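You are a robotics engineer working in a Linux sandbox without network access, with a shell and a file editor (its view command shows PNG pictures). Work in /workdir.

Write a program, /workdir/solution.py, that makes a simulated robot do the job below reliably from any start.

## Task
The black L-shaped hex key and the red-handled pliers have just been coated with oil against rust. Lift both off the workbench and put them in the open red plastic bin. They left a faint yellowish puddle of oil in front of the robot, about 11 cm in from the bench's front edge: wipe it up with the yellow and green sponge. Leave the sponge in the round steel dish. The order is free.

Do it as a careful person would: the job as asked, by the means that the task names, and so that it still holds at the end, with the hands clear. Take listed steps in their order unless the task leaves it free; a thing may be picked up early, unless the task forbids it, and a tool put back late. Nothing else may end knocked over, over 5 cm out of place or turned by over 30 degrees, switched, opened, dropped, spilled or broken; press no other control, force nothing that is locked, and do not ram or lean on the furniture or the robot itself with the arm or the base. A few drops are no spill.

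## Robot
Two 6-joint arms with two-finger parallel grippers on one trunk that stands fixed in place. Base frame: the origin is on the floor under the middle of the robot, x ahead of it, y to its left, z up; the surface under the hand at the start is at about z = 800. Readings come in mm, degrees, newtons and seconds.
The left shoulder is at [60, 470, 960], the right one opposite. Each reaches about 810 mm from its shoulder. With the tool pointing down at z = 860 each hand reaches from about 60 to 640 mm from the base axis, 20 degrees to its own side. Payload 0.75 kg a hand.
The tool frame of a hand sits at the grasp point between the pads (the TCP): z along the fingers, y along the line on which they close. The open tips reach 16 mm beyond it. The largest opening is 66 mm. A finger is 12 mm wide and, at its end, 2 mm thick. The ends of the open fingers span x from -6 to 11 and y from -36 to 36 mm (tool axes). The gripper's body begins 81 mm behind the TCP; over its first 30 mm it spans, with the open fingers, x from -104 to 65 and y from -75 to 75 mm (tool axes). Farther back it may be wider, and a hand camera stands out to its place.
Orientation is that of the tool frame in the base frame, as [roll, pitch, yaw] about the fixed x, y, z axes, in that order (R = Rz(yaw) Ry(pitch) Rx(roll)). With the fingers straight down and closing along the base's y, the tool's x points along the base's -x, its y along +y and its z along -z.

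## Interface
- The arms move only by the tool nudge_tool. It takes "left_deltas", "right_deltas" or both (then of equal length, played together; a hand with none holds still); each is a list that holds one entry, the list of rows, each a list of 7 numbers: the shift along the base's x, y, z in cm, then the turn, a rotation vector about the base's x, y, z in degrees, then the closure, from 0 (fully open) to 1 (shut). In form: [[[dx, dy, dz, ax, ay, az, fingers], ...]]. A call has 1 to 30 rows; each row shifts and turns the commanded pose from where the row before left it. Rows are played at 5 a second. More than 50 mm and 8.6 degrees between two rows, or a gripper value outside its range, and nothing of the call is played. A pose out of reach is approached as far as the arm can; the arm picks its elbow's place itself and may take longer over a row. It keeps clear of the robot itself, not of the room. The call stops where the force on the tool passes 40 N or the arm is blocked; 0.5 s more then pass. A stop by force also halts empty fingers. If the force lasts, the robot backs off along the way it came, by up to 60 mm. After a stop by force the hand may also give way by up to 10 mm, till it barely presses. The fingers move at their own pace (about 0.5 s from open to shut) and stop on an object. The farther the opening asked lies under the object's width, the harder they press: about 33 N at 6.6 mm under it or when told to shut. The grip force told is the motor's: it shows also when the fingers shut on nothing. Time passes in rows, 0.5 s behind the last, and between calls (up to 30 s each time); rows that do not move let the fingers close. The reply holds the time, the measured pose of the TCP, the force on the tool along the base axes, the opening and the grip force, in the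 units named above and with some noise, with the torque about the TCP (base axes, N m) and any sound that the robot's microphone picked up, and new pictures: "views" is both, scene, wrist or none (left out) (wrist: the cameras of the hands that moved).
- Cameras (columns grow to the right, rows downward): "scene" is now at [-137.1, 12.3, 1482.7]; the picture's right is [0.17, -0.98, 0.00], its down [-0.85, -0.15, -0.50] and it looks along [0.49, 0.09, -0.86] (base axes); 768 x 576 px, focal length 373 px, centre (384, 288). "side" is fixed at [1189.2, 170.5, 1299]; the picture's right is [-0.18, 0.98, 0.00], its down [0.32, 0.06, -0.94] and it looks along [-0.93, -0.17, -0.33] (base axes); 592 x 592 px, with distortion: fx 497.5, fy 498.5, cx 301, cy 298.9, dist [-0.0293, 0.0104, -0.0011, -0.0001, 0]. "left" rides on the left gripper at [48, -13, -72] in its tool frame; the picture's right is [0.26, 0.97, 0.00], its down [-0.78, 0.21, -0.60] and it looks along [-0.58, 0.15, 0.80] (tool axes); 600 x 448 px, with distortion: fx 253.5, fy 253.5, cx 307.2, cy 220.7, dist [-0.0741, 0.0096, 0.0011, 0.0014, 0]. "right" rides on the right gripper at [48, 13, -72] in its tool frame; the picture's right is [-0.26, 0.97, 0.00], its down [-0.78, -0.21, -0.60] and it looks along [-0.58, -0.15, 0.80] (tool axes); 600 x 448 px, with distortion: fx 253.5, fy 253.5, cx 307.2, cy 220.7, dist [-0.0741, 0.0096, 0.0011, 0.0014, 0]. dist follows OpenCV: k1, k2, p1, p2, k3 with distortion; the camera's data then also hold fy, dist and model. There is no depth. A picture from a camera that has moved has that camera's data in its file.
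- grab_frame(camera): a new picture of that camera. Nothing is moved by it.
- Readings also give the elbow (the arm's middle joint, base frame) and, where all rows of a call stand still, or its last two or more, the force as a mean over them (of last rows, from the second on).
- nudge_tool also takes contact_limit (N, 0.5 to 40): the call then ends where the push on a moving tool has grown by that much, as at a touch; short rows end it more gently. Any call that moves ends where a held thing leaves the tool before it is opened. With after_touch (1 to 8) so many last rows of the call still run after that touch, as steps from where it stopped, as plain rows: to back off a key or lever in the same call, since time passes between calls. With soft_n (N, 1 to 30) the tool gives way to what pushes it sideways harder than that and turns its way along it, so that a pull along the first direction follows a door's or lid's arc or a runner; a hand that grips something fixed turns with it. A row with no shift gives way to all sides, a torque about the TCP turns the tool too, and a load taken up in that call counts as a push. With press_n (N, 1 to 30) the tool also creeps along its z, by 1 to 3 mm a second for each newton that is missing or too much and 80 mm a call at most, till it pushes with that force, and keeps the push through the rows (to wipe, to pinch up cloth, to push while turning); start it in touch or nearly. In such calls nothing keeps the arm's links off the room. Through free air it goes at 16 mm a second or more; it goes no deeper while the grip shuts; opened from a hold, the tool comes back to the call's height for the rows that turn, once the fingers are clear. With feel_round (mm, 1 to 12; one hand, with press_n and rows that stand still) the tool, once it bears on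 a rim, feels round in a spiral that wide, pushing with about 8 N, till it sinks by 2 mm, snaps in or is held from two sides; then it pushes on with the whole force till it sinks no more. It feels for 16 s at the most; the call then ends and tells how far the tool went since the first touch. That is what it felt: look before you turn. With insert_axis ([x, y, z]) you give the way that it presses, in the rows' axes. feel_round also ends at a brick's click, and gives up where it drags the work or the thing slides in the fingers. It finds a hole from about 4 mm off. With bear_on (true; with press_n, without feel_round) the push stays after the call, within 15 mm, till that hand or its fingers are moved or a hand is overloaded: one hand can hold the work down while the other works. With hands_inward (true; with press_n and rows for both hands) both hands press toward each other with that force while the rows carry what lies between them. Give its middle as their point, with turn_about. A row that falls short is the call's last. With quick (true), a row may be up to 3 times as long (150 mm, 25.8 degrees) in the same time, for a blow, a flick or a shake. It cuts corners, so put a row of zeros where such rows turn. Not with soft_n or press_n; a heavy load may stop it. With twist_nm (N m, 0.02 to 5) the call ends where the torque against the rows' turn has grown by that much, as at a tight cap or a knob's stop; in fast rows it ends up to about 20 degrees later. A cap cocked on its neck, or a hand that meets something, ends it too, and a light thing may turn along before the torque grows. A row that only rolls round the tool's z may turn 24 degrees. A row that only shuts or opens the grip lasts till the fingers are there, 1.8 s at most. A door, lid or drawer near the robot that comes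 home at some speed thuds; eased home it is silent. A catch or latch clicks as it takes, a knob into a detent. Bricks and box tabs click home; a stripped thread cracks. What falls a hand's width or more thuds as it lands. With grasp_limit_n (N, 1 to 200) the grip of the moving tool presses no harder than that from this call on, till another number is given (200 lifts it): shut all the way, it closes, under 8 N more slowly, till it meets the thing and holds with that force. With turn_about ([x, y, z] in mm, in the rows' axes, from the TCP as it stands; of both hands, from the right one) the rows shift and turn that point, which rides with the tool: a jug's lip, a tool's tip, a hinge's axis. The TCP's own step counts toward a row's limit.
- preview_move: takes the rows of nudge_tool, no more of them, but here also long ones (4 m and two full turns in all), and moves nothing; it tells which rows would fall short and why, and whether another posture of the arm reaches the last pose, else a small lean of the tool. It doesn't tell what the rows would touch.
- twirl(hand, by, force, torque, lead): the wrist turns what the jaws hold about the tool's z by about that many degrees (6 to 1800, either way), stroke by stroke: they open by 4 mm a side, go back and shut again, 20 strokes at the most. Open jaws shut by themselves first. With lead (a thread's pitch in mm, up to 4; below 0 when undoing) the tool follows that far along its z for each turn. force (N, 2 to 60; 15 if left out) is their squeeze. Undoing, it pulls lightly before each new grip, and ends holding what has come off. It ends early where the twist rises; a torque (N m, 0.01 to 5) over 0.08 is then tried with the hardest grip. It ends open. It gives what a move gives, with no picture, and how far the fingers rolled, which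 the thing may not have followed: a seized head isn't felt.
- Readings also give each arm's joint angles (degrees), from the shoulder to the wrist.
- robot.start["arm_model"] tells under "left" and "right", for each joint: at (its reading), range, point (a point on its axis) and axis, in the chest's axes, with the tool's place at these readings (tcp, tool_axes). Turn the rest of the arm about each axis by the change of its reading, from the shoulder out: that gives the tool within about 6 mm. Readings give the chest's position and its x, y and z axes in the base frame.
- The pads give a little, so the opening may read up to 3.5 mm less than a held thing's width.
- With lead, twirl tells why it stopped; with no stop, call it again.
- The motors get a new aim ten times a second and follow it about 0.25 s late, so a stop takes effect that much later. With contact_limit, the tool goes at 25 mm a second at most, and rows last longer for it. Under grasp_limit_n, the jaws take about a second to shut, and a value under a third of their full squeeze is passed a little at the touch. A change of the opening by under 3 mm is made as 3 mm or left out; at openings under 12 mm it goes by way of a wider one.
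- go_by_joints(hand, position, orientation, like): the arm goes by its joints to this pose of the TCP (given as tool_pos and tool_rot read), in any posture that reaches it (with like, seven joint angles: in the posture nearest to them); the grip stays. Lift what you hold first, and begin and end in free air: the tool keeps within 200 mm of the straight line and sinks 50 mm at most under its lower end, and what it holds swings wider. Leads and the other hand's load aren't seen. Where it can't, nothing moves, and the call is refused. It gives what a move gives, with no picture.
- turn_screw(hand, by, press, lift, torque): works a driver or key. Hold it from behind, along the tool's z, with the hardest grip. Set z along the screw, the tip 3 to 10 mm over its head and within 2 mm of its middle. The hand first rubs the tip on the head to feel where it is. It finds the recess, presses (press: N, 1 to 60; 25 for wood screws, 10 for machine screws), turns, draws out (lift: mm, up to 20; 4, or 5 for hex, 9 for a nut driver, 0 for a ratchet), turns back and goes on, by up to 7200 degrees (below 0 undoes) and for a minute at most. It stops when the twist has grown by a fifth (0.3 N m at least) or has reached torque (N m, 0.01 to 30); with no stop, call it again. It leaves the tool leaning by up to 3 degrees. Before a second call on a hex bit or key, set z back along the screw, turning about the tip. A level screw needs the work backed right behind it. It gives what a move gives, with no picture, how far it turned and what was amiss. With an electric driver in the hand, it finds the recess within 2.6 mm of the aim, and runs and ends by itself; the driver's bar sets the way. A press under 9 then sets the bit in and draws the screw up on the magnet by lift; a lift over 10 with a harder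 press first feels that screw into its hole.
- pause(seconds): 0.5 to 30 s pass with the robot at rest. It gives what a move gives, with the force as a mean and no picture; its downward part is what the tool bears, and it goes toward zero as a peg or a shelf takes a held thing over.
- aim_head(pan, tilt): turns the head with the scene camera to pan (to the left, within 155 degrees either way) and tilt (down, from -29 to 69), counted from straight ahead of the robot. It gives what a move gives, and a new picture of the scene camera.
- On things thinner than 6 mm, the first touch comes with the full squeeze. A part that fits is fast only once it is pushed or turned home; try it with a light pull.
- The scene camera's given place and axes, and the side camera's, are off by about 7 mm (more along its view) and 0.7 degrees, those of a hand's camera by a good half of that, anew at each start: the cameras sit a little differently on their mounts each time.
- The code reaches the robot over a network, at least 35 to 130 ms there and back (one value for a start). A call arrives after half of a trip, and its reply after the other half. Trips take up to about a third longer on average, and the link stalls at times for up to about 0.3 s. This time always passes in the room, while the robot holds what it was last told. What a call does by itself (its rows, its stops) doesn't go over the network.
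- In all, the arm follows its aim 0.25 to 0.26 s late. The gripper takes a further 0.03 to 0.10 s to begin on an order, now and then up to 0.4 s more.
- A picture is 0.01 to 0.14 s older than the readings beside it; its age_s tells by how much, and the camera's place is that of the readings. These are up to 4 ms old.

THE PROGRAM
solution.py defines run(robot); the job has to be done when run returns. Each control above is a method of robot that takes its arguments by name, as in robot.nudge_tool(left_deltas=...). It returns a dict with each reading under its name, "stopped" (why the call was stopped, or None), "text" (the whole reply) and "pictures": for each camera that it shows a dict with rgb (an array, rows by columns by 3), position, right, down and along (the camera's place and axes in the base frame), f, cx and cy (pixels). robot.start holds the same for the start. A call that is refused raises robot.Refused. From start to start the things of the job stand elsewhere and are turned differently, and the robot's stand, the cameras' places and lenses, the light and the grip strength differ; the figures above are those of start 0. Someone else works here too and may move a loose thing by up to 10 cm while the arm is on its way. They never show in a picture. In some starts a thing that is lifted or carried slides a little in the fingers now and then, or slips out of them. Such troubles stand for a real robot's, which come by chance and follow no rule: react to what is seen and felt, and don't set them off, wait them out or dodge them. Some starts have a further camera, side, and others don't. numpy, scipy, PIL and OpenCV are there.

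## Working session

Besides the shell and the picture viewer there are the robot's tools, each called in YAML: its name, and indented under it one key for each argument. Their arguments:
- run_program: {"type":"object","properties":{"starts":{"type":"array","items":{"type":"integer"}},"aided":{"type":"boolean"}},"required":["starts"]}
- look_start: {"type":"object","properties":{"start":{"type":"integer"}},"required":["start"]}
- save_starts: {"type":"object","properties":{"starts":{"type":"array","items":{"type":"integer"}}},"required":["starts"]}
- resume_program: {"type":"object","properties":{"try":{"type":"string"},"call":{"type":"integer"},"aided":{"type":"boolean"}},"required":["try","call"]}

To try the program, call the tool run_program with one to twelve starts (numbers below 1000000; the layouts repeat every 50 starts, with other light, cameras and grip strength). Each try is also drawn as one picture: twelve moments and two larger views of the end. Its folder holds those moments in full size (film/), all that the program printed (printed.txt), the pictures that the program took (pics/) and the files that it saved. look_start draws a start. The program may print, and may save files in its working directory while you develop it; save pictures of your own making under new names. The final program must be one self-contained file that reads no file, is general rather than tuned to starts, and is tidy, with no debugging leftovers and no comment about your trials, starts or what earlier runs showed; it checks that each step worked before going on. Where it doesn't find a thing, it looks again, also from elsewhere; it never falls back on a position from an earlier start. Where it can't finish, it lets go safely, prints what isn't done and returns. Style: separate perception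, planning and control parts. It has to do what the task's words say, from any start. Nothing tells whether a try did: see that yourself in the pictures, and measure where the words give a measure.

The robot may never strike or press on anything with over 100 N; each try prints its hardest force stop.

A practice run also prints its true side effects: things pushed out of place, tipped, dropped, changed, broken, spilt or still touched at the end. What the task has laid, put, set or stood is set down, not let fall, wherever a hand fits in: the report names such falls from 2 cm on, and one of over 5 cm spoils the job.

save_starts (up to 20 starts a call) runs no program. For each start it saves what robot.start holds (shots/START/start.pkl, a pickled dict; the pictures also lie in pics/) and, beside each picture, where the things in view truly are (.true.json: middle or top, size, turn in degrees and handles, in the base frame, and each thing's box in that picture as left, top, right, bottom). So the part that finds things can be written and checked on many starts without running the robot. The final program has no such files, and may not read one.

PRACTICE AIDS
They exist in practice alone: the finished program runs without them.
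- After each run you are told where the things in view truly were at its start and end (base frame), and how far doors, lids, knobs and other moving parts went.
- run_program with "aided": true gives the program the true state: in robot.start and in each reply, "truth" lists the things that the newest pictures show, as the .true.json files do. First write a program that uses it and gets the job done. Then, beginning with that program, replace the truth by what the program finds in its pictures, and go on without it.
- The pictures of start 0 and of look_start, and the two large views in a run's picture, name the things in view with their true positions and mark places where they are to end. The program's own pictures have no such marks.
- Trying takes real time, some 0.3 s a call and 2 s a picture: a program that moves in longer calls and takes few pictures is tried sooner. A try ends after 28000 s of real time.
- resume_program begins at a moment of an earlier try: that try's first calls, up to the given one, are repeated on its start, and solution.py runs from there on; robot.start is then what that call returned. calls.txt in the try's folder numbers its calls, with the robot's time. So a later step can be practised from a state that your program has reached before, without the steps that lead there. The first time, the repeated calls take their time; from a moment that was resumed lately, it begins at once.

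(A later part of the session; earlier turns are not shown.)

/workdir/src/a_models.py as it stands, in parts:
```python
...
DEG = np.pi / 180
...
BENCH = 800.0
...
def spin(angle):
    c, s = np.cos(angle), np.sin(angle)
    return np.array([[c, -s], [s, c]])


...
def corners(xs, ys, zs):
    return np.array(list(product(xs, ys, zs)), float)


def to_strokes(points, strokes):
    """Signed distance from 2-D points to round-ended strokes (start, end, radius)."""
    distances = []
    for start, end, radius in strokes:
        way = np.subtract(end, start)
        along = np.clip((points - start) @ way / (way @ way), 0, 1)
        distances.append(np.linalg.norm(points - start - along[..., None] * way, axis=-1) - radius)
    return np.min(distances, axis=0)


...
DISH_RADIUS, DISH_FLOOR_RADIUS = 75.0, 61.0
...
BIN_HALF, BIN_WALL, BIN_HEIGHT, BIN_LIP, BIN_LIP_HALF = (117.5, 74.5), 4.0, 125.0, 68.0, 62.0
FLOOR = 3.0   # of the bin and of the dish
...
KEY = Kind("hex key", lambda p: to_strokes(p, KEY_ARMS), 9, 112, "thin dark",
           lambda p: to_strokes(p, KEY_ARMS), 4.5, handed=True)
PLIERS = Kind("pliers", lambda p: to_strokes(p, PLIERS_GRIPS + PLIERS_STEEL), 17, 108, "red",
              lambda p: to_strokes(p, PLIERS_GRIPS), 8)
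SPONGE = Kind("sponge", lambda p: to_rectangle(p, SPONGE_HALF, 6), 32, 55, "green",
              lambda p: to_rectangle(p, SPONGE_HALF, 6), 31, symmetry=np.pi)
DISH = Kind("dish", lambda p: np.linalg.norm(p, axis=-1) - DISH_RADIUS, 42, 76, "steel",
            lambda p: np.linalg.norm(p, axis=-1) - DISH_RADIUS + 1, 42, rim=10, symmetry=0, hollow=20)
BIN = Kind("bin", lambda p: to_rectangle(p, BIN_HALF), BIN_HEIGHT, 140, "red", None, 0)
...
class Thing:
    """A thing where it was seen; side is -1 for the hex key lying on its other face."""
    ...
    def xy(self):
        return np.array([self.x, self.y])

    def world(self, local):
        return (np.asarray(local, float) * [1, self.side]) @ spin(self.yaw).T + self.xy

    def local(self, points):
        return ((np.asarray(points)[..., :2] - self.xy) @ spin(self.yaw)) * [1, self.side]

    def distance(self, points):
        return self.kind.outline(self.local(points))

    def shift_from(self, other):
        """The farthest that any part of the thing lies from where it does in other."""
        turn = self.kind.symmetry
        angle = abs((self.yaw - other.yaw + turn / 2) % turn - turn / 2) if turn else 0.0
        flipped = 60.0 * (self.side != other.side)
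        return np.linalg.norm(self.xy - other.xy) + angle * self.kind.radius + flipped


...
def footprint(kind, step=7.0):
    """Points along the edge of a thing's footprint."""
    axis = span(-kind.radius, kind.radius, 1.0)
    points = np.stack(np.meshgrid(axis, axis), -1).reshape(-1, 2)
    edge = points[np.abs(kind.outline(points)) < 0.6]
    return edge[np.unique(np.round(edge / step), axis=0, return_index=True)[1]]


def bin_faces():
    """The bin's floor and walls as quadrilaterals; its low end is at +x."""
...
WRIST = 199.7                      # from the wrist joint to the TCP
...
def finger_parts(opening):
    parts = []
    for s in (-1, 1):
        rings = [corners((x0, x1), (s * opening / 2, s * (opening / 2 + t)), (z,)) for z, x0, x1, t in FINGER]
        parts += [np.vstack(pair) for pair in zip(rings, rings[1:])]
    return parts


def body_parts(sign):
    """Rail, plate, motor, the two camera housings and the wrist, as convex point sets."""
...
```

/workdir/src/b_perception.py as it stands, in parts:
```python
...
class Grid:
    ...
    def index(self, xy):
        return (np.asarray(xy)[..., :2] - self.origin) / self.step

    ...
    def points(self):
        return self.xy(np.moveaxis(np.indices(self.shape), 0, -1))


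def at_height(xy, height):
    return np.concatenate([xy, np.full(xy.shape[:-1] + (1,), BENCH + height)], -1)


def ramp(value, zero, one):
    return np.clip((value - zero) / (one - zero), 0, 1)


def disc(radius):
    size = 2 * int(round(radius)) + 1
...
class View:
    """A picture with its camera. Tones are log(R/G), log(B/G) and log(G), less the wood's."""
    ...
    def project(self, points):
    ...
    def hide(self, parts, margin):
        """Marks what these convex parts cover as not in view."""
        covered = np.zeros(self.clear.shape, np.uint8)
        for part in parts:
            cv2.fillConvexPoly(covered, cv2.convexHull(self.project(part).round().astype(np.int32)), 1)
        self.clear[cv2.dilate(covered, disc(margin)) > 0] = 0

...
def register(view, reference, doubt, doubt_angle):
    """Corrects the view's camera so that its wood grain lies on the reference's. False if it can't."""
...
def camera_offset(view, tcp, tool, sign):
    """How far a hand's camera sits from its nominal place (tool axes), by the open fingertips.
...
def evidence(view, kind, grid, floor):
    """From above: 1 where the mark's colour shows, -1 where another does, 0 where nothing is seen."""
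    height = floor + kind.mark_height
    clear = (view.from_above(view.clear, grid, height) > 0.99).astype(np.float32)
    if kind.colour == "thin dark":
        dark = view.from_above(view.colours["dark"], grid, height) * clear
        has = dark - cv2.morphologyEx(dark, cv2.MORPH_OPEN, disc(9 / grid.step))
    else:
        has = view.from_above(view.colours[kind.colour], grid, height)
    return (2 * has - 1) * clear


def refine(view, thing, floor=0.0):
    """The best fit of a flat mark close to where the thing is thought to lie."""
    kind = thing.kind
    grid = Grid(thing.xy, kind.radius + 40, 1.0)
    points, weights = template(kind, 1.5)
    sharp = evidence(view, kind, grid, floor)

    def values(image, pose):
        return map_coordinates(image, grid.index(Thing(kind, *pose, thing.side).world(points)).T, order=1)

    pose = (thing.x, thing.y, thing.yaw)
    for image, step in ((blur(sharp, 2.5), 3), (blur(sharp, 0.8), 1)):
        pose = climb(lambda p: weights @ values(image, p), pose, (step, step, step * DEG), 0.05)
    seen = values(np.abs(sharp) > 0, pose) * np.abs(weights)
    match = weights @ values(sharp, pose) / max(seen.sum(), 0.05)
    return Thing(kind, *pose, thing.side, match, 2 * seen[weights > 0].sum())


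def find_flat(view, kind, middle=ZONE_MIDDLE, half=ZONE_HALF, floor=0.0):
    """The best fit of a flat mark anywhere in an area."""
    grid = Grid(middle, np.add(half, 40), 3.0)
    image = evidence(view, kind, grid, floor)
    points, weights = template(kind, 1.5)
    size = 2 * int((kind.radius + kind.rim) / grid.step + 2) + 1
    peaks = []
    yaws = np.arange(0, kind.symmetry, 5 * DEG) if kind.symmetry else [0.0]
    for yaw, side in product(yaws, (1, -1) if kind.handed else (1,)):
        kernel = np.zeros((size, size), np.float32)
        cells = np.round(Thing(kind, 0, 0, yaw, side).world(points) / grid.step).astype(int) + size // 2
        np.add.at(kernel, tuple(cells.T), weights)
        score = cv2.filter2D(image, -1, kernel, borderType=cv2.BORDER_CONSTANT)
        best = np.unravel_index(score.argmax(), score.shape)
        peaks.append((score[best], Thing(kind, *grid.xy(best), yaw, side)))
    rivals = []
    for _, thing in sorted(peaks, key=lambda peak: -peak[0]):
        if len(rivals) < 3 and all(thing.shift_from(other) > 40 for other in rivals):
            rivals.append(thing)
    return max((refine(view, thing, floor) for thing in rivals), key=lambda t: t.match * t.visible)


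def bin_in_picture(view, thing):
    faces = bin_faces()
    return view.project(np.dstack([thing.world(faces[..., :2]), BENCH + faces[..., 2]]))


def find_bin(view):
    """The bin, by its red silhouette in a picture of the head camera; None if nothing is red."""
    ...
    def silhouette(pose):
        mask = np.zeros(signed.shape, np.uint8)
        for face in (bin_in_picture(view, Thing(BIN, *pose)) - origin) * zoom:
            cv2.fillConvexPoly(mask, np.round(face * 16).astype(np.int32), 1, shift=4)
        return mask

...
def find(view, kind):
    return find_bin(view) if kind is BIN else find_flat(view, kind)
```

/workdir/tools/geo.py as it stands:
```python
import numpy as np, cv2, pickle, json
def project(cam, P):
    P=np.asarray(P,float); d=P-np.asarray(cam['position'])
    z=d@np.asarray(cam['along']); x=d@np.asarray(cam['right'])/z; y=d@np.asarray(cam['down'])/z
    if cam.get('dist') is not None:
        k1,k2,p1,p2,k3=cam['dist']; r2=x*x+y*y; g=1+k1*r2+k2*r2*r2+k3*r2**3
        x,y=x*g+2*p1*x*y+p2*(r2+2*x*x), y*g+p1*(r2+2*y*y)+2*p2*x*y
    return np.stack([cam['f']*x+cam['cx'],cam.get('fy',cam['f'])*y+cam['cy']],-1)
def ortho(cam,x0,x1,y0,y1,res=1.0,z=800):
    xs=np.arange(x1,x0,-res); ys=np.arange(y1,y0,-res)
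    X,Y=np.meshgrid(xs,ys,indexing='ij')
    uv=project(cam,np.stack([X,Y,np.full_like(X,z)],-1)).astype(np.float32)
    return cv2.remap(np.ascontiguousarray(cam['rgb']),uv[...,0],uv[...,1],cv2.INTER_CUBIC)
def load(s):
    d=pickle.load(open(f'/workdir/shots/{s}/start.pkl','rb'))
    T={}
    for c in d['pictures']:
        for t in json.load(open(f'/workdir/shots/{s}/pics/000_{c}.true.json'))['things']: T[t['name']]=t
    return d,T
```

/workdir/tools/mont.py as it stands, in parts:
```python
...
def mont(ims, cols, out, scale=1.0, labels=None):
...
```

```bash
cd /workdir && cat > tools/t_reg2.py <<'E'
import sys,time
sys.path.insert(0,'tools')
from geo import load
exec(open('src/a_models.py').read()+open('src/b_perception.py').read())
np.set_printoptions(precision=1,suppress=True,linewidth=200)
def robot_parts(d,h):
    R=Rotation.from_euler('xyz',d[h+'_tool_rot'],degrees=True).as_matrix(); p=np.array(d[h+'_tool_pos']); s=1 if h=='left' else -1
    cube=corners(*[(-35,35)]*3); el=np.array(d[h+'_elbow'])
    return [q@R.T+p for q in finger_parts(66)+body_parts(s)]+[np.vstack([cube+el,cube+e]) for e in (p-WRIST*R[:,2],np.array([60,470*s,960]))]
for s in range(30):
    d,T=load(s); v=View(d['pictures']['scene']); v.hide(robot_parts(d,'left')+robot_parts(d,'right'),6)
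    out=f'{s:2d}'
    for h,sg in (('left',1),('right',-1)):
        t=time.time()
        w=View(d['pictures'][h],v.wood_tone); p0,a0=w.position,w.axes
        R=Rotation.from_euler('xyz',d[h+'_tool_rot'],degrees=True).as_matrix(); p=np.array(d[h+'_tool_pos'])
        off,c=camera_offset(w,p,R,sg); t1=time.time()
        ok=register(w,v,10,0.07)
        out+=f" | {h[0]} off {off} c {c:.2f} {ok} dp {w.position-p0} dr {Rotation.from_matrix(w.axes@a0.T).as_rotvec()/DEG} {t1-t:.1f} {time.time()-t1:.1f}"
    pl=T['pliers']; pud=np.array(pl['centre'][:2])+spin(pl['yaw']*DEG)@[-80,30]
    print(out,' pud',pud,round(np.linalg.norm(pud-[60,-470])),round(np.linalg.norm(pud-[60,470])),'bin gap',round(float(Thing(BIN,*T['parts bin']['centre'][:2],(T['parts bin']['yaw']-90)*DEG).distance(pud))))
E
python3 tools/t_reg2.py
```

```text
 0 | l off [-0.2 -0.9  2.1] c 0.93 True dp [-1.4  1.  -1.4] dr [-0.7 -0.4 -0.5] 0.1 0.3 | r off [-1.7 -2.3 -1.8] c 0.73 True dp [-0.6 -1.6  6.3] dr [ 1.3 -1.4 -2.6] 0.1 0.3  pud [321. -58.] 488 589 bin gap 253
 1 | l off [-5.4  2.5  0. ] c 0.71 True dp [7.4 4.5 0.7] dr [ 1.4 -1.6 -1.6] 0.1 0.2 | r off [-5.9  3.   6.6] c 0.69 True dp [-1.5 -2.9 11.2] dr [2.1 0.5 5.2] 0.1 0.2  pud [321.  -8.] 531 545 bin gap 188
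 2 | l off [4.2 0.9 2.2] c 0.74 True dp [ 1.8 -3.8 -9.5] dr [-0.9 -2.7  1.9] 0.1 0.2 | r off [ 7.5  1.9 -8.2] c 0.80 True dp [7.  3.9 9.8] dr [4.1 3.2 1.3] 0.1 0.3  pud [ 388.5 -161.7] 450 712 bin gap 305
 3 | l off [-2.1 -1.8 -4.7] c 0.95 True dp [ 6.4  8.9 11.1] dr [ 0.9 -0.4  0.1] 0.1 0.3 | r off [-3.2 -1.7  1.9] c 0.77 True dp [4.6 3.1 0.1] dr [-2.2 -3.  -0.6] 0.1 0.2  pud [ 371. -108.] 477 656 bin gap 70
 4 | l off [-2.6 -3.7  3. ] c 0.93 True dp [15.5 -1.9  8.3] dr [0.2 2.1 1.7] 0.1 0.2 | r off [-1.  -2.8  1.9] c 0.80 True dp [  9.2 -12.5   6.9] dr [ 0.2  0.1 -0.3] 0.1 0.2  pud [321. -58.] 488 589 bin gap 141
 5 | l off [ 1.5 -3.5 -4.1] c 0.86 True dp [-4.1  3.7 -5.9] dr [ 0.5  0.5 -0.6] 0.1 0.2 | r off [-2.1 -1.7 -1.1] c 0.83 True dp [ 3.1  3.  -6.7] dr [-0.7  0.4  2. ] 0.1 0.2  pud [321. -58.] 488 589 bin gap 261
 6 | l off [-3.3  4.7  2. ] c 0.71 True dp [-3.3  1.  -5.5] dr [-1.1  1.7 -1.6] 0.1 0.2 | r off [-2.5 -3.4  5.3] c 0.78 True dp [  0.2 -12.2  -8.8] dr [-1.   0.3  2.5] 0.1 0.2  pud [371. -58.] 516 613 bin gap 168
 7 | l off [ 4.5 -2.8 -1.1] c 0.90 True dp [ 5.6 -1.3  1.9] dr [-1.1  2.6 -1.1] 0.1 0.2 | r off [ 0.5  3.4 -3.7] c 0.79 True dp [-1.6  1.9 -1.9] dr [-1.1 -3.7 -1.5] 0.1 0.3  pud [ 321. -108.] 446 634 bin gap 171
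 8 | l off [-1.2 -1.2  2.7] c 0.86 True dp [-2.  13.5  9.9] dr [-2.3  3.7 -2.1] 0.1 0.2 | r off [-3.7  0.7  0.4] c 0.87 True dp [-3.3  9.8 -1.9] dr [-1.3 -2.8  1.9] 0.1 0.2  pud [321.  -8.] 531 545 bin gap 192
 9 | l off [ 2.8 -2.9 -2.4] c 0.92 True dp [13.6  0.3  4.1] dr [ 5.1 -2.1  1.1] 0.1 0.2 | r off [-2.5 -4.2  0.4] c 0.72 True dp [13.5 -5.8  2.7] dr [-1.6 -1.4 -0.9] 0.1 0.2  pud [321. -58.] 488 589 bin gap 290
10 | l off [ 4.7 -0.3  2.1] c 0.83 True dp [ 2.2  1.1 -4.6] dr [1.1 0.2 2.9] 0.1 0.2 | r off [-4.3  2.3  7.8] c 0.89 True dp [ 12.2  -3.  -11.4] dr [-0.9 -0.1  4.1] 0.1 0.2  pud [465.  -81.3] 561 684 bin gap 143
11 | l off [ 0.7 -1.2  3. ] c 0.71 True dp [ 3.1 15.   6.8] dr [-0.3  1.1  1.2] 0.1 0.3 | r off [ 1.6  0.7 -3. ] c 0.71 True dp [-0.5  7.1  3.1] dr [-1.9  0.5  4.5] 0.1 0.2  pud [ 508.4 -118.2] 570 740 bin gap 255
12 | l off [-1.   1.4  0.9] c 0.80 True dp [-10.1  -1.8   0.5] dr [ 1.4 -1.9  0.6] 0.1 0.2 | r off [ 0.7 -1.5 -1.8] c 0.83 True dp [-10.2  -3.3   3.2] dr [-0.8 -1.4  4.4] 0.1 0.2  pud [489.1 -98. ] 568 712 bin gap 174
13 | l off [-4.6  0.3  2. ] c 0.76 True dp [ 0.9 -4.  -3.7] dr [-0.2 -0.3  5.2] 0.1 0.2 | r off [-2.7  2.5 -1.7] c 0.77 True dp [1.  5.3 0.4] dr [ 0.1 -1.8  2.3] 0.1 0.2  pud [ 443.2 -201.5] 468 773 bin gap 272
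14 | l off [ 4.5  0.4 -2.2] c 0.90 True dp [-4.   5.9 11.9] dr [-2.7  2.7  1.8] 0.1 0.2 | r off [-1.  -0.5 -5.9] c 0.68 True dp [ 0.6 -0.5  8.3] dr [-2.2 -4.2  6.1] 0.1 0.2  pud [321.  -8.] 531 545 bin gap 185
15 | l off [1.3 1.1 1.1] c 0.73 True dp [-7.  -7.6 -1. ] dr [-1.2 -1.4 -0.5] 0.1 0.2 | r off [ 2.5  3.6 -1.4] c 0.85 True dp [-5.   5.3  3.6] dr [ 3.3 -0.3 -4.4] 0.1 0.2  pud [476.7 -80.9] 570 691 bin gap 249
16 | l off [ 3.   1.8 -1.8] c 0.76 True dp [-11.5  -0.5  -5.6] dr [-0.8  2.2  3.3] 0.1 0.2 | r off [ 2.3  1.2 -0.3] c 0.80 True dp [-14.7   6.8 -15.8] dr [-0.7 -1.7  3.2] 0.1 0.2  pud [492.1 -49.9] 603 676 bin gap 213
17 | l off [ 0.5  3.2 -0.1] c 0.82 True dp [1.4 3.9 4.8] dr [ 2.1 -0.5  1.4] 0.1 0.2 | r off [ 4.5  0.8 -1.5] c 0.97 True dp [-2.9 -2.8 13.3] dr [ 3.1  4.9 -3.5] 0.1 0.2  pud [371. -58.] 516 613 bin gap 166
18 | l off [ 1.  -5.7 -0.6] c 0.87 True dp [-4.  -8.3 -8.6] dr [ 2.3 -2.4  3.4] 0.1 0.2 | r off [-1.4  1.1 -0.3] c 0.89 True dp [1.6 5.6 1.2] dr [ 0.6  0.4 -3.3] 0.1 0.2  pud [ 371. -108.] 477 656 bin gap 226
19 | l off [-2.5 -1.2  3.4] c 0.85 True dp [ 0.1 -4.1  3.8] dr [-2.  -0.5 -7.1] 0.1 0.2 | r off [ 3.3  1.6 -0.8] c 0.75 True dp [-2.9 -4.6  8.3] dr [ 1.  -0.8 -1.7] 0.1 0.2  pud [ 486.9 -107.3] 560 718 bin gap 286
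20 | l off [0.2 4.  5.4] c 0.66 True dp [ -4.2 -12.5  -5.4] dr [ 0.3 -2.7  0.4] 0.1 0.2 | r off [-3.3 -4.7  5.7] c 0.62 True dp [ -0.2 -18.5  -4.3] dr [-0.6 -0.4  3.5] 0.1 0.2  pud [321.  -8.] 531 545 bin gap 187
21 | l off [ 4.   3.3 -2.1] c 0.74 True dp [-4.2 -0.7 -5.6] dr [ 2.1 -3.8  2.2] 0.1 0.2 | r off [ 3.5 -1.7 -6.9] c 0.89 True dp [-3.5  2.1  2.9] dr [-0.8 -2.5  1.1] 0.1 0.2  pud [321. -58.] 488 589 bin gap 150
22 | l off [ 1.   1.6 -0.5] c 0.73 True dp [ 0.  10.4 -1.4] dr [1.1 0.2 1.6] 0.1 0.2 | r off [-3.1 -1.   0.7] c 0.74 True dp [-0.6  7.2  1.4] dr [3.1 0.4 1.6] 0.1 0.3  pud [419.   17.1] 605 578 bin gap 171
23 | l off [-1.3 -4.6  3.5] c 0.88 True dp [ -3.3 -10.8  -6.5] dr [-1.8  0.4  2.6] 0.1 0.2 | r off [ 1.5  3.5 -5.5] c 0.87 True dp [-4.7 10.5 -1.2] dr [-0.1 -0.7 -2.3] 0.1 0.2  pud [371.  -8.] 557 570 bin gap 253
24 | l off [0.2 2.  1.9] c 0.76 True dp [ 7.1  3.4 -1.9] dr [ 0.1 -0.8 -3.3] 0.1 0.1 | r off [-1.  -2.4 -2.4] c 0.88 True dp [ 3.7 -1.   1.7] dr [ 1.9 -0.5 -2.6] 0.1 0.2  pud [ 550.1 -140. ] 591 782 bin gap 224
25 | l off [-3.7 -1.4  4.6] c 0.79 True dp [1.1 7.6 4.5] dr [-2.8  1.8  0.9] 0.1 0.2 | r off [-1.2  0.1  2.9] c 0.91 True dp [9.8 5.5 0.9] dr [-3.5  0.3 -1.6] 0.1 0.2  pud [421. -58.] 548 640 bin gap 200
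26 | l off [ 0.7 -0.6 -4.4] c 0.87 True dp [-6.7  0.6  3.1] dr [ 0.6 -1.3  2.4] 0.1 0.2 | r off [-3.1 -0.3  5. ] c 0.82 True dp [ 1.  11.7 -9.7] dr [-1.6 -0.8  0.6] 0.1 0.3  pud [371. -58.] 516 613 bin gap 219
27 | l off [ 1.  -3.1 -0.4] c 0.82 True dp [-10.6 -10.3   0.6] dr [-0.7 -0.8  5.2] 0.1 0.2 | r off [ 3.6  0.8 -1.1] c 0.81 True dp [-5.4 -6.6 10.1] dr [ 1.7  3.5 -0.4] 0.1 0.2  pud [321. -58.] 488 589 bin gap 145
28 | l off [ 3.   1.4 -6.5] c 0.86 True dp [ 3.7 21.8 16.6] dr [ 2.9  1.5 -4.3] 0.1 0.2 | r off [-0.6 -1.6  2.9] c 0.73 True dp [-0.8 11.6  1.1] dr [ 1. -2.  0.] 0.1 0.3  pud [321.  -8.] 531 545 bin gap 215
29 | l off [ 2.3 -2.1 -1.3] c 0.79 True dp [-6.7 -1.8 -5.4] dr [-3.   0.4 -2.1] 0.1 0.2 | r off [-4.3 -1.6 10.2] c 0.80 True dp [  0.2   6.8 -19.2] dr [ 1.8 -2.1 -1.1] 0.1 0.2  pud [369.5   5.6] 567 558 bin gap 188
```

```bash
cd /workdir && cat > tools/t_false.py <<'E'
import sys,time
sys.path.insert(0,'tools')
from geo import load
exec(open('src/a_models.py').read()+open('src/b_perception.py').read())
np.set_printoptions(precision=0,suppress=True,linewidth=200)
def robot_parts(d,h):
    R=Rotation.from_euler('xyz',d[h+'_tool_rot'],degrees=True).as_matrix(); p=np.array(d[h+'_tool_pos']); s=1 if h=='left' else -1
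    cube=corners(*[(-35,35)]*3); el=np.array(d[h+'_elbow'])
    return [q@R.T+p for q in finger_parts(66)+body_parts(s)]+[np.vstack([cube+el,cube+e]) for e in (p-WRIST*R[:,2],np.array([60,470*s,960]))]
def solid(t):
    e=t.world(footprint(t.kind)); return np.vstack([at_height(e,0),at_height(e,t.kind.height)])
for s in range(30):
    d,T=load(s); v=View(d['pictures']['scene']); v.hide(robot_parts(d,'left')+robot_parts(d,'right'),6)
    b=find(v,BIN); v.hide([solid(b)],2)
    out=f'{s:2d}'
    for k in (KEY,PLIERS,SPONGE,DISH):
        f=find(v,k); c=v.clear.copy(); v.hide([solid(f)],5); g=find(v,k); v.clear=c
        out+=f" |{k.name[:3]} {f.match:.2f} {f.visible:.1f} false {g.match:.2f} {g.visible:.1f} {g.xy}"
    print(out)
E
python3 tools/t_false.py
```

```text
 0 |hex 0.73 1.0 false 0.25 1.0 [650. -52.] |pli 0.75 1.0 false 0.40 0.2 [626. 490.] |spo 0.72 1.0 false 0.68 0.1 [ 617. -383.] |dis 0.74 0.9 false 0.24 1.0 [ 648. -123.]
 1 |hex 0.68 1.0 false 0.25 1.0 [ 334. -204.] |pli 0.73 1.0 false 0.41 0.2 [321. -78.] |spo 0.65 1.0 false 0.66 0.1 [559.  93.] |dis 0.83 0.8 false 0.50 0.5 [ 641. -482.]
 2 |hex 0.66 1.0 false 0.23 1.0 [649. -33.] |pli 0.51 1.0 false 0.37 0.2 [545. 262.] |spo 0.84 1.0 false 0.68 0.1 [ 615. -228.] |dis 0.88 0.6 false 0.40 0.6 [ 665. -468.]
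 3 |hex 0.65 0.9 false 0.57 0.4 [ 564. -244.] |pli 0.72 1.0 false 0.47 0.1 [371. -79.] |spo 0.61 1.0 false 0.69 0.1 [ 555. -271.] |dis 0.86 0.4 false 0.28 1.0 [709. 404.]
 4 |hex 0.59 1.0 false 0.21 1.0 [508. -84.] |pli 0.71 1.0 false 0.82 0.0 [534. -85.] |spo 0.62 1.0 false 0.60 0.2 [ 597. -285.] |dis 0.74 0.7 false 0.53 0.4 [ 667. -497.]
 5 |hex 0.59 1.0 false 0.26 1.0 [417. -72.] |pli 0.77 1.0 false 0.16 0.5 [169. 324.] |spo 0.82 1.0 false 0.63 0.1 [ 583. -290.] |dis 0.90 0.9 false 0.17 1.0 [ 685. -143.]
 6 |hex 0.65 1.0 false 0.40 0.7 [298. 140.] |pli 0.79 1.0 false 0.76 0.0 [553. -97.] |spo 0.79 1.0 false 0.59 0.2 [ 656. -331.] |dis 0.87 1.0 false 0.45 0.5 [ 677. -476.]
 7 |hex 0.72 1.0 false 0.29 1.0 [ 647. -110.] |pli 0.75 1.0 false 0.72 0.1 [ 526. -139.] |spo 0.79 1.0 false 0.64 0.1 [563.  24.] |dis 0.82 1.0 false 0.20 1.0 [ 656. -181.]
 8 |hex 0.70 1.0 false 0.21 1.0 [742.  -5.] |pli 0.76 1.0 false 0.80 0.0 [514. -17.] |spo 0.71 1.0 false 0.64 0.1 [ 545. -125.] |dis 0.83 0.9 false 0.54 0.4 [642. 514.]
 9 |hex 0.67 1.0 false 0.26 1.0 [ 232. -298.] |pli 0.73 1.0 false 0.49 0.2 [588. 283.] |spo 0.66 1.0 false 0.62 0.2 [ 614. -232.] |dis 0.77 1.0 false 0.36 0.7 [ 676. -503.]
10 |hex 0.27 1.0 false 0.42 0.7 [271.  65.] |pli 0.76 1.0 false 0.18 0.5 [180. 189.] |spo 0.82 1.0 false 0.67 0.1 [ 605. -160.] |dis 0.83 1.0 false 0.34 0.8 [ 643. -511.]
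11 |hex 0.58 1.0 false 0.20 1.0 [689.  71.] |pli 0.77 1.0 false 0.46 0.2 [527. -33.] |spo 0.73 1.0 false 0.64 0.1 [ 613. -220.] |dis 0.90 1.0 false 0.25 1.0 [692. 460.]
12 |hex 0.61 0.6 false 0.32 0.9 [190. 517.] |pli 0.77 1.0 false 0.44 0.2 [476. -24.] |spo 0.71 1.0 false 0.65 0.1 [580.  83.] |dis 0.82 1.0 false 0.21 1.0 [666. -92.]
13 |hex 0.65 0.9 false 0.38 0.7 [444. -98.] |pli 0.52 1.0 false 0.78 0.1 [570. 209.] |spo 0.71 1.0 false 0.70 0.1 [ 694. -452.] |dis 0.79 1.0 false 0.22 1.0 [ 679. -161.]
14 |hex 0.56 1.0 false 0.76 0.1 [ 523. -270.] |pli 0.74 1.0 false 0.64 0.1 [554.  68.] |spo 0.68 1.0 false 0.64 0.1 [575.  54.] |dis 0.74 0.9 false 0.62 0.4 [ 659. -437.]
15 |hex 0.70 1.0 false 0.29 0.8 [204. 508.] |pli 0.69 1.0 false 0.54 0.1 [446. -15.] |spo 0.80 1.0 false 0.66 0.1 [ 622. -288.] |dis 0.85 1.0 false 0.55 0.4 [653. -23.]
16 |hex 0.30 1.0 false 0.61 0.3 [415. 135.] |pli 0.79 1.0 false 0.17 0.5 [163. 318.] |spo 0.93 1.0 false 0.62 0.2 [ 575. -229.] |dis 0.88 0.9 false 0.36 0.9 [ 626. -416.]
17 |hex 0.59 0.5 false 0.87 0.1 [728. 437.] |pli 0.74 1.0 false 0.49 0.1 [ 366. -129.] |spo 0.81 1.0 false 0.70 0.1 [ 555. -171.] |dis 0.87 0.4 false 0.62 0.3 [ 693. -495.]
18 |hex 0.74 0.9 false 0.45 0.7 [304. 170.] |pli 0.76 1.0 false 0.58 0.1 [572. 160.] |spo 0.78 1.0 false 0.59 0.2 [ 585. -305.] |dis 0.86 0.8 false 0.26 1.0 [ 683. -161.]
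19 |hex 0.55 1.0 false 0.79 0.1 [ 634. -397.] |pli 0.72 1.0 false 0.17 0.5 [176. 367.] |spo 0.64 1.0 false 0.72 0.1 [574.  -4.] |dis 0.79 1.0 false 0.82 0.0 [ 431. -329.]
20 |hex 0.68 1.0 false 0.60 0.8 [673.  43.] |pli 0.75 1.0 false 0.60 0.1 [584. 306.] |spo 0.66 1.0 false 0.66 0.1 [ 538. -168.] |dis 0.86 0.9 false 0.65 0.5 [ 650. -457.]
21 |hex 0.67 1.0 false 0.22 1.0 [742. -62.] |pli 0.74 1.0 false 0.73 0.1 [ 572. -281.] |spo 0.73 1.0 false 0.65 0.1 [579.  48.] |dis 0.84 1.0 false 0.23 1.0 [ 618. -109.]
22 |hex 0.64 1.0 false 0.26 1.0 [414. -84.] |pli 0.57 1.0 false 0.85 0.0 [448.  27.] |spo 0.74 1.0 false 0.61 0.2 [ 644. -372.] |dis 0.86 0.9 false 0.92 0.0 [ 494. -276.]
23 |hex 0.70 1.0 false 0.19 1.0 [532. -26.] |pli 0.77 1.0 false 0.43 0.2 [359.  19.] |spo 0.81 1.0 false 0.61 0.2 [ 628. -229.] |dis 0.89 1.0 false 0.66 0.4 [666. 498.]
24 |hex 0.73 0.3 false 0.22 1.0 [ 407. -157.] |pli 0.74 1.0 false 0.51 0.1 [ 582. -169.] |spo 0.73 1.0 false 0.62 0.2 [ 620. -420.] |dis 0.79 1.0 false 0.21 1.0 [ 675. -163.]
25 |hex 0.59 0.5 false 0.54 0.2 [265. 564.] |pli 0.71 1.0 false 0.34 0.3 [458. 126.] |spo 0.72 1.0 false 0.73 0.1 [ 624. -352.] |dis 0.75 0.8 false 0.84 0.0 [ 507. -250.]
26 |hex 0.65 1.0 false 0.20 1.0 [469. -67.] |pli 0.77 1.0 false 0.43 0.2 [355. -18.] |spo 0.85 1.0 false 0.66 0.1 [ 612. -239.] |dis 0.89 1.0 false 0.23 1.0 [652. -98.]
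27 |hex 0.58 1.0 false 0.27 1.0 [391. -78.] |pli 0.74 1.0 false 0.81 0.0 [409. -99.] |spo 0.71 1.0 false 0.64 0.1 [ 577. -278.] |dis 0.84 0.9 false 0.23 1.0 [ 632. -114.]
28 |hex 0.71 1.0 false 0.28 0.8 [318. 222.] |pli 0.74 1.0 false 0.38 0.2 [320.  29.] |spo 0.69 1.0 false 0.65 0.1 [ 599. -259.] |dis 0.79 1.0 false 0.22 1.0 [657. -52.]
29 |hex 0.65 1.0 false 0.57 0.4 [ 532. -133.] |pli 0.77 1.0 false 0.70 0.1 [571. -19.] |spo 0.84 1.0 false 0.67 0.1 [ 554. -262.] |dis 0.92 0.3 false 0.70 0.3 [683. 497.]
```

```bash
cd /workdir && python3 - <<'E'
import sys; sys.path.insert(0,'tools')
from geo import *; from mont import mont
ims=[]
for s in (10,16,20,24):
    d,T=load(s); im=d['pictures']['scene']['rgb'][60:340,180:620,::-1]; ims.append(np.ascontiguousarray(im)); print(s,T['hex key']['centre'],T['hex key']['yaw'])
mont(ims,2,'view/a.png',1.7,[10,16,20,24])
E
```

```text
10 [524.0, 73.0, 805.0] -116.0
16 [487.0, 134.0, 805.0] -81.0
20 [469.0, 81.0, 805.0] -19.0
24 [568.0, 55.0, 805.0] -43.0
```

View /workdir/view/a.png

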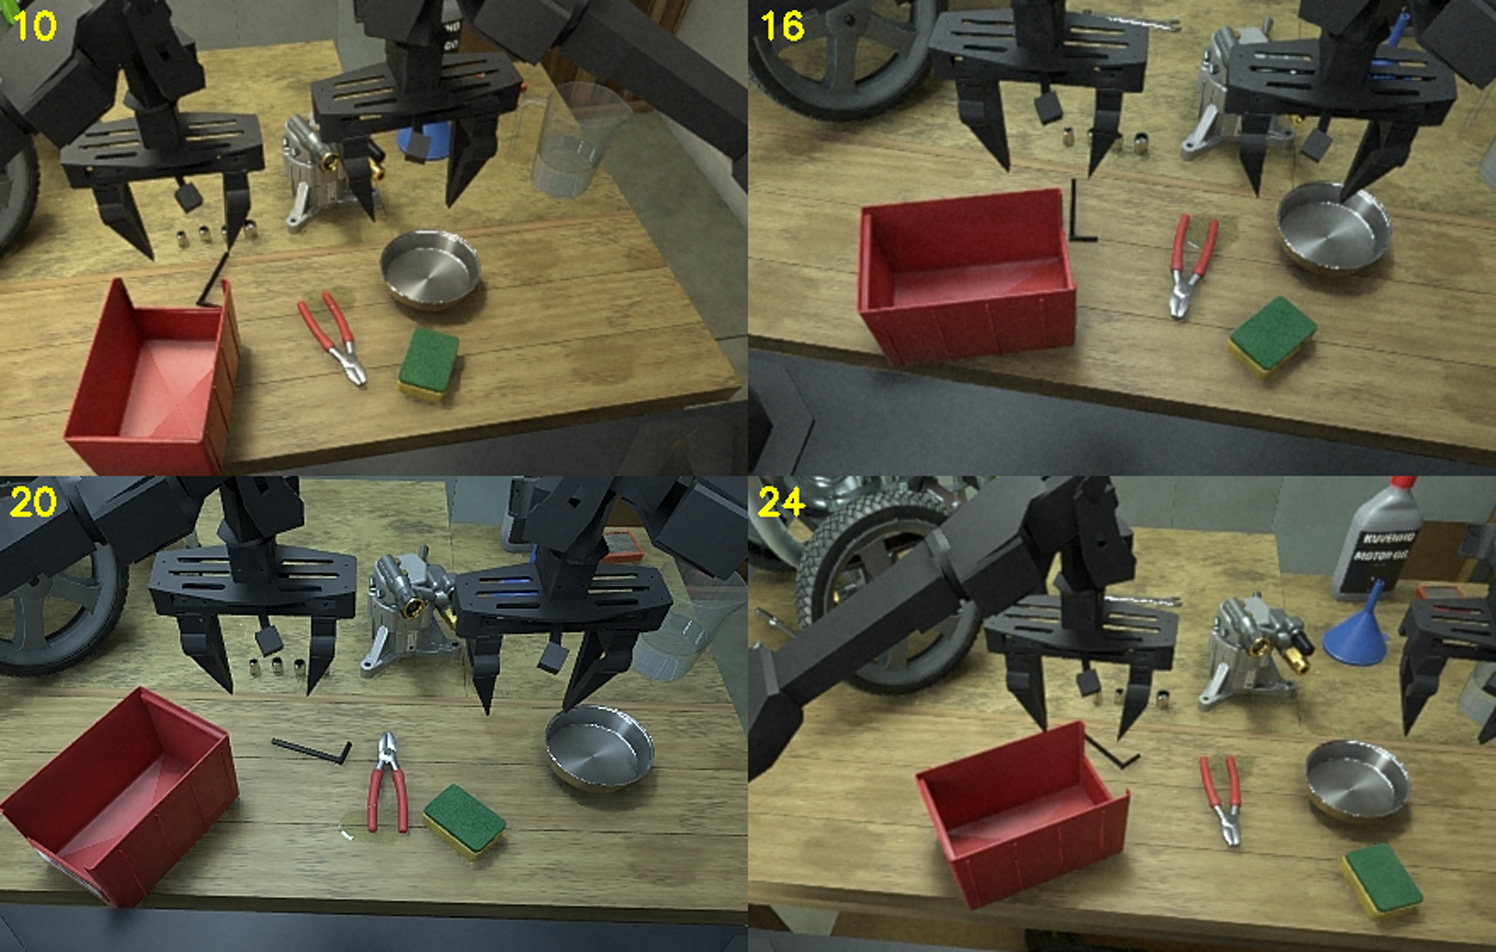

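```bash
cd /workdir && python3 - <<'E'
import re
p='src/b_perception.py'; s=open(p).read()
old=s[s.index("    seen = values(np.abs(sharp) > 0, pose) * np.abs(weights)"):s.index("def find_flat")]
new='''    seen, has, inside = values(seen, pose), values(sharp, pose), weights > 0
    match = sum(sign * has[part].sum() / max(seen[part].sum(), 5) for sign, part in ((0.5, inside), (-0.5, ~inside)))
    return Thing(kind, *pose, thing.side, match, seen[inside].mean())


'''
s=s.replace(old,new)
s=s.replace("    sharp = evidence(view, kind, grid, floor)\n","    sharp, seen = evidence(view, kind, grid, floor)\n")
s=s.replace("    image = evidence(view, kind, grid, floor)\n","    image, _ = evidence(view, kind, grid, floor)\n")
s=s.replace('''    """From above: 1 where the mark's colour shows, -1 where another does, 0 where nothing is seen."""''','''    """From above: 1 where the mark's colour shows and -1 where another does; and what is in view."""''')
s=s.replace("    return (2 * has - 1) * clear\n\n\ndef refine","    return (2 * has - 1) * clear, clear\n\n\ndef refine")
s=s.replace('''def bin_in_picture(view, thing):
    faces = bin_faces()
    return view.project(np.dstack([thing.world(faces[..., :2]), BENCH + faces[..., 2]]))


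''','')
s=s.replace("(bin_in_picture(view, Thing(BIN, *pose)) - origin)","(view.project(Thing(BIN, *pose).solids()) - origin)")
s=s.replace('''def at_height(xy, height):
    return np.concatenate([xy, np.full(xy.shape[:-1] + (1,), BENCH + height)], -1)


def ramp(value, zero, one):
    return np.clip((value - zero) / (one - zero), 0, 1)


''','')
open(p,'w').write(s)
p='src/a_models.py'; s=open(p).read()
s=s.replace('''def to_strokes(''','''def at_height(xy, height):
    return np.concatenate([xy, np.full(xy.shape[:-1] + (1,), BENCH + height)], -1)


def ramp(value, zero, one):
    return np.clip((value - zero) / (one - zero), 0, 1)


def to_strokes(''',1)
s=s.replace('''    def shift_from(self, other):''','''    def solids(self):
        """The thing as convex point sets."""
        if self.kind is BIN:
            faces = bin_faces()
            return np.dstack([self.world(faces[..., :2]), BENCH + faces[..., 2]])
        edge = self.world(footprint(self.kind))
        return [np.vstack([at_height(edge, 0), at_height(edge, self.kind.height)])]

    def heights(self, points):
        """How high the thing stands over the bench at these points."""
        depth = -self.distance(points)
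        if self.kind is BIN:
            along, across = np.moveaxis(self.local(points), -1, 0)
            wall = np.where((along > 0) & (np.abs(across) < BIN_LIP_HALF), BIN_LIP, BIN_HEIGHT)
            return (depth > 0) * np.maximum(FLOOR, wall * ramp(depth, 2 * BIN_WALL, BIN_WALL))
        if self.kind is DISH:
            return (depth > 0) * np.maximum(FLOOR, DISH.height * ramp(depth, DISH_RADIUS - DISH_FLOOR_RADIUS, 4))
        return (depth > 0) * self.kind.height

    def shift_from(self, other):''',1)
open(p,'w').write(s)
E
sed -i 's/b=find(v,BIN); v.hide(\[solid(b)\],2)/b=find(v,BIN); v.hide(b.solids(),1)/' tools/t_false.py; python3 tools/t_false.py
```

```text
 0 |hex 0.71 1.0 false 0.25 1.0 [650. -52.] |pli 0.73 1.0 false 0.00 0.1 [411. -66.] |spo 0.71 1.0 false 0.00 0.1 [ 223. -163.] |dis 0.72 1.0 false 0.24 1.0 [ 648. -123.]
 1 |hex 0.67 1.0 false 0.25 1.0 [ 334. -204.] |pli 0.72 1.0 false 0.00 0.2 [321. -78.] |spo 0.64 1.0 false 0.00 0.1 [ 348. -170.] |dis 0.80 0.9 false 0.49 0.5 [ 641. -482.]
 2 |hex 0.65 1.0 false 0.23 1.0 [649. -33.] |pli 0.50 1.0 false 0.00 0.1 [ 596. -219.] |spo 0.82 1.0 false 0.00 0.1 [ 615. -228.] |dis 0.85 0.7 false 0.39 0.6 [ 665. -468.]
 3 |hex 0.62 1.0 false 0.51 0.5 [ 564. -244.] |pli 0.70 1.0 false 0.00 0.2 [371. -79.] |spo 0.60 1.0 false 0.00 0.1 [ 555. -271.] |dis 0.82 0.4 false 0.27 1.0 [709. 404.]
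 4 |hex 0.58 1.0 false 0.21 1.0 [508. -84.] |pli 0.71 1.0 false 0.00 0.1 [534. -85.] |spo 0.61 1.0 false 0.00 0.1 [ 417. -269.] |dis 0.72 0.8 false 0.53 0.4 [ 667. -497.]
 5 |hex 0.58 1.0 false 0.25 1.0 [417. -72.] |pli 0.75 1.0 false 0.00 0.1 [545. 129.] |spo 0.81 1.0 false 0.00 0.2 [ 583. -290.] |dis 0.88 0.9 false 0.16 1.0 [ 685. -143.]
 6 |hex 0.63 1.0 false 0.20 1.0 [437. -90.] |pli 0.78 1.0 false 0.00 0.1 [553. -86.] |spo 0.77 1.0 false 0.00 0.2 [ 656. -331.] |dis 0.86 1.0 false 0.40 0.5 [ 677. -476.]
 7 |hex 0.71 1.0 false 0.29 1.0 [ 647. -110.] |pli 0.73 1.0 false 0.00 0.0 [574. 319.] |spo 0.78 1.0 false 0.00 0.1 [ 646. -552.] |dis 0.81 1.0 false 0.20 1.0 [ 656. -181.]
 8 |hex 0.69 1.0 false 0.00 0.0 [571. 315.] |pli 0.75 1.0 false 0.00 0.1 [514. -17.] |spo 0.69 1.0 false 0.00 0.1 [ 311. -203.] |dis 0.80 0.9 false 0.53 0.4 [642. 514.]
 9 |hex 0.66 1.0 false 0.25 1.0 [ 232. -298.] |pli 0.72 1.0 false 0.00 0.1 [536. -87.] |spo 0.65 1.0 false 0.00 0.1 [ 306. -282.] |dis 0.75 1.0 false 0.35 0.7 [ 676. -503.]
10 |hex 0.68 0.6 false 0.27 1.0 [ 255. -199.] |pli 0.76 1.0 false 0.00 0.5 [172.  89.] |spo 0.81 1.0 false 0.00 0.1 [ 347. -207.] |dis 0.82 1.0 false 0.34 0.8 [ 643. -511.]
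11 |hex 0.58 1.0 false 0.20 1.0 [689.  71.] |pli 0.76 1.0 false 0.05 1.0 [ 171. -158.] |spo 0.73 1.0 false 0.00 0.2 [ 613. -220.] |dis 0.89 1.0 false 0.24 1.0 [692. 460.]
12 |hex 0.59 0.7 false 0.30 0.9 [190. 517.] |pli 0.76 1.0 false 0.00 0.2 [476. -24.] |spo 0.70 1.0 false 0.00 0.1 [ 365. -204.] |dis 0.80 1.0 false 0.20 1.0 [666. -92.]
13 |hex 0.64 0.9 false 0.37 0.7 [444. -98.] |pli 0.51 1.0 false 0.00 0.1 [586. 236.] |spo 0.70 1.0 false 0.00 0.1 [ 694. -452.] |dis 0.78 1.0 false 0.22 1.0 [ 679. -161.]
14 |hex 0.55 1.0 false 0.16 0.1 [ 523. -270.] |pli 0.73 1.0 false 0.00 0.1 [554.  68.] |spo 0.66 1.0 false 0.00 0.2 [575.  54.] |dis 0.72 0.9 false 0.63 0.5 [ 659. -437.]
15 |hex 0.69 1.0 false 0.28 0.9 [204. 508.] |pli 0.68 1.0 false 0.00 0.1 [ 606. -283.] |spo 0.79 1.0 false 0.00 0.2 [ 622. -288.] |dis 0.83 1.0 false 0.54 0.4 [653. -23.]
16 |hex 0.56 0.8 false 0.30 1.0 [632. -59.] |pli 0.78 1.0 false 0.00 0.1 [296.  -3.] |spo 0.92 1.0 false 0.00 0.1 [ 322. -144.] |dis 0.87 0.9 false 0.39 0.9 [ 626. -416.]
17 |hex 0.56 0.5 false 0.62 0.2 [728. 437.] |pli 0.73 1.0 false 0.00 0.2 [ 366. -129.] |spo 0.80 1.0 false 0.00 0.1 [ 555. -171.] |dis 0.85 0.4 false 0.61 0.3 [ 693. -495.]
18 |hex 0.72 1.0 false 0.22 1.0 [ 541. -124.] |pli 0.76 1.0 false 0.00 0.1 [548. 123.] |spo 0.77 1.0 false 0.00 0.1 [ 349. -348.] |dis 0.84 0.8 false 0.26 1.0 [ 683. -161.]
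19 |hex 0.55 1.0 false 0.13 0.1 [555.  -6.] |pli 0.70 1.0 false 0.00 0.1 [500. -42.] |spo 0.63 1.0 false 0.00 0.1 [ 650. -384.] |dis 0.78 1.0 false 0.00 0.1 [ 431. -329.]
20 |hex 0.67 1.0 false 0.51 0.8 [673.  43.] |pli 0.74 1.0 false 0.00 0.1 [525. 232.] |spo 0.65 1.0 false 0.00 0.1 [561. 231.] |dis 0.84 1.0 false 0.65 0.5 [ 650. -457.]
21 |hex 0.66 1.0 false 0.21 1.0 [742. -62.] |pli 0.74 1.0 false 0.00 0.1 [ 572. -281.] |spo 0.72 1.0 false 0.00 0.1 [ 589. -290.] |dis 0.82 1.0 false 0.23 1.0 [ 618. -109.]
22 |hex 0.63 1.0 false 0.26 1.0 [414. -84.] |pli 0.56 1.0 false 0.00 0.0 [448.  27.] |spo 0.73 1.0 false 0.00 0.2 [ 640. -491.] |dis 0.84 1.0 false 0.00 0.0 [ 494. -276.]
23 |hex 0.69 1.0 false 0.19 1.0 [532. -26.] |pli 0.77 1.0 false 0.00 0.1 [563. -36.] |spo 0.79 1.0 false 0.00 0.1 [ 630. -352.] |dis 0.88 1.0 false 0.64 0.4 [666. 498.]
24 |hex 0.69 0.7 false 0.22 1.0 [ 407. -157.] |pli 0.73 1.0 false 0.00 0.1 [ 608. -421.] |spo 0.72 1.0 false 0.00 0.1 [ 621. -536.] |dis 0.78 1.0 false 0.20 1.0 [ 675. -163.]
25 |hex 0.56 0.6 false 0.17 0.2 [265. 564.] |pli 0.70 1.0 false 0.00 0.1 [569. 446.] |spo 0.71 1.0 false 0.00 0.1 [ 351. -254.] |dis 0.74 0.8 false 0.00 0.0 [ 507. -250.]
26 |hex 0.64 1.0 false 0.20 1.0 [469. -67.] |pli 0.76 1.0 false 0.00 0.1 [360. 480.] |spo 0.84 1.0 false 0.00 0.2 [ 612. -239.] |dis 0.87 1.0 false 0.22 1.0 [652. -98.]
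27 |hex 0.58 1.0 false 0.27 1.0 [391. -78.] |pli 0.72 1.0 false 0.00 0.0 [561. 361.] |spo 0.70 1.0 false 0.00 0.1 [ 318. -216.] |dis 0.82 0.9 false 0.22 1.0 [ 632. -114.]
28 |hex 0.70 1.0 false 0.27 1.0 [318. 229.] |pli 0.72 1.0 false 0.00 0.0 [297.   1.] |spo 0.69 1.0 false 0.00 0.2 [ 599. -259.] |dis 0.77 1.0 false 0.22 1.0 [657. -52.]
29 |hex 0.64 1.0 false 0.49 0.5 [ 532. -133.] |pli 0.75 1.0 false 0.00 0.0 [458.   6.] |spo 0.83 1.0 false 0.00 0.1 [ 307. -139.] |dis 0.87 0.3 false 0.68 0.3 [683. 497.]
```

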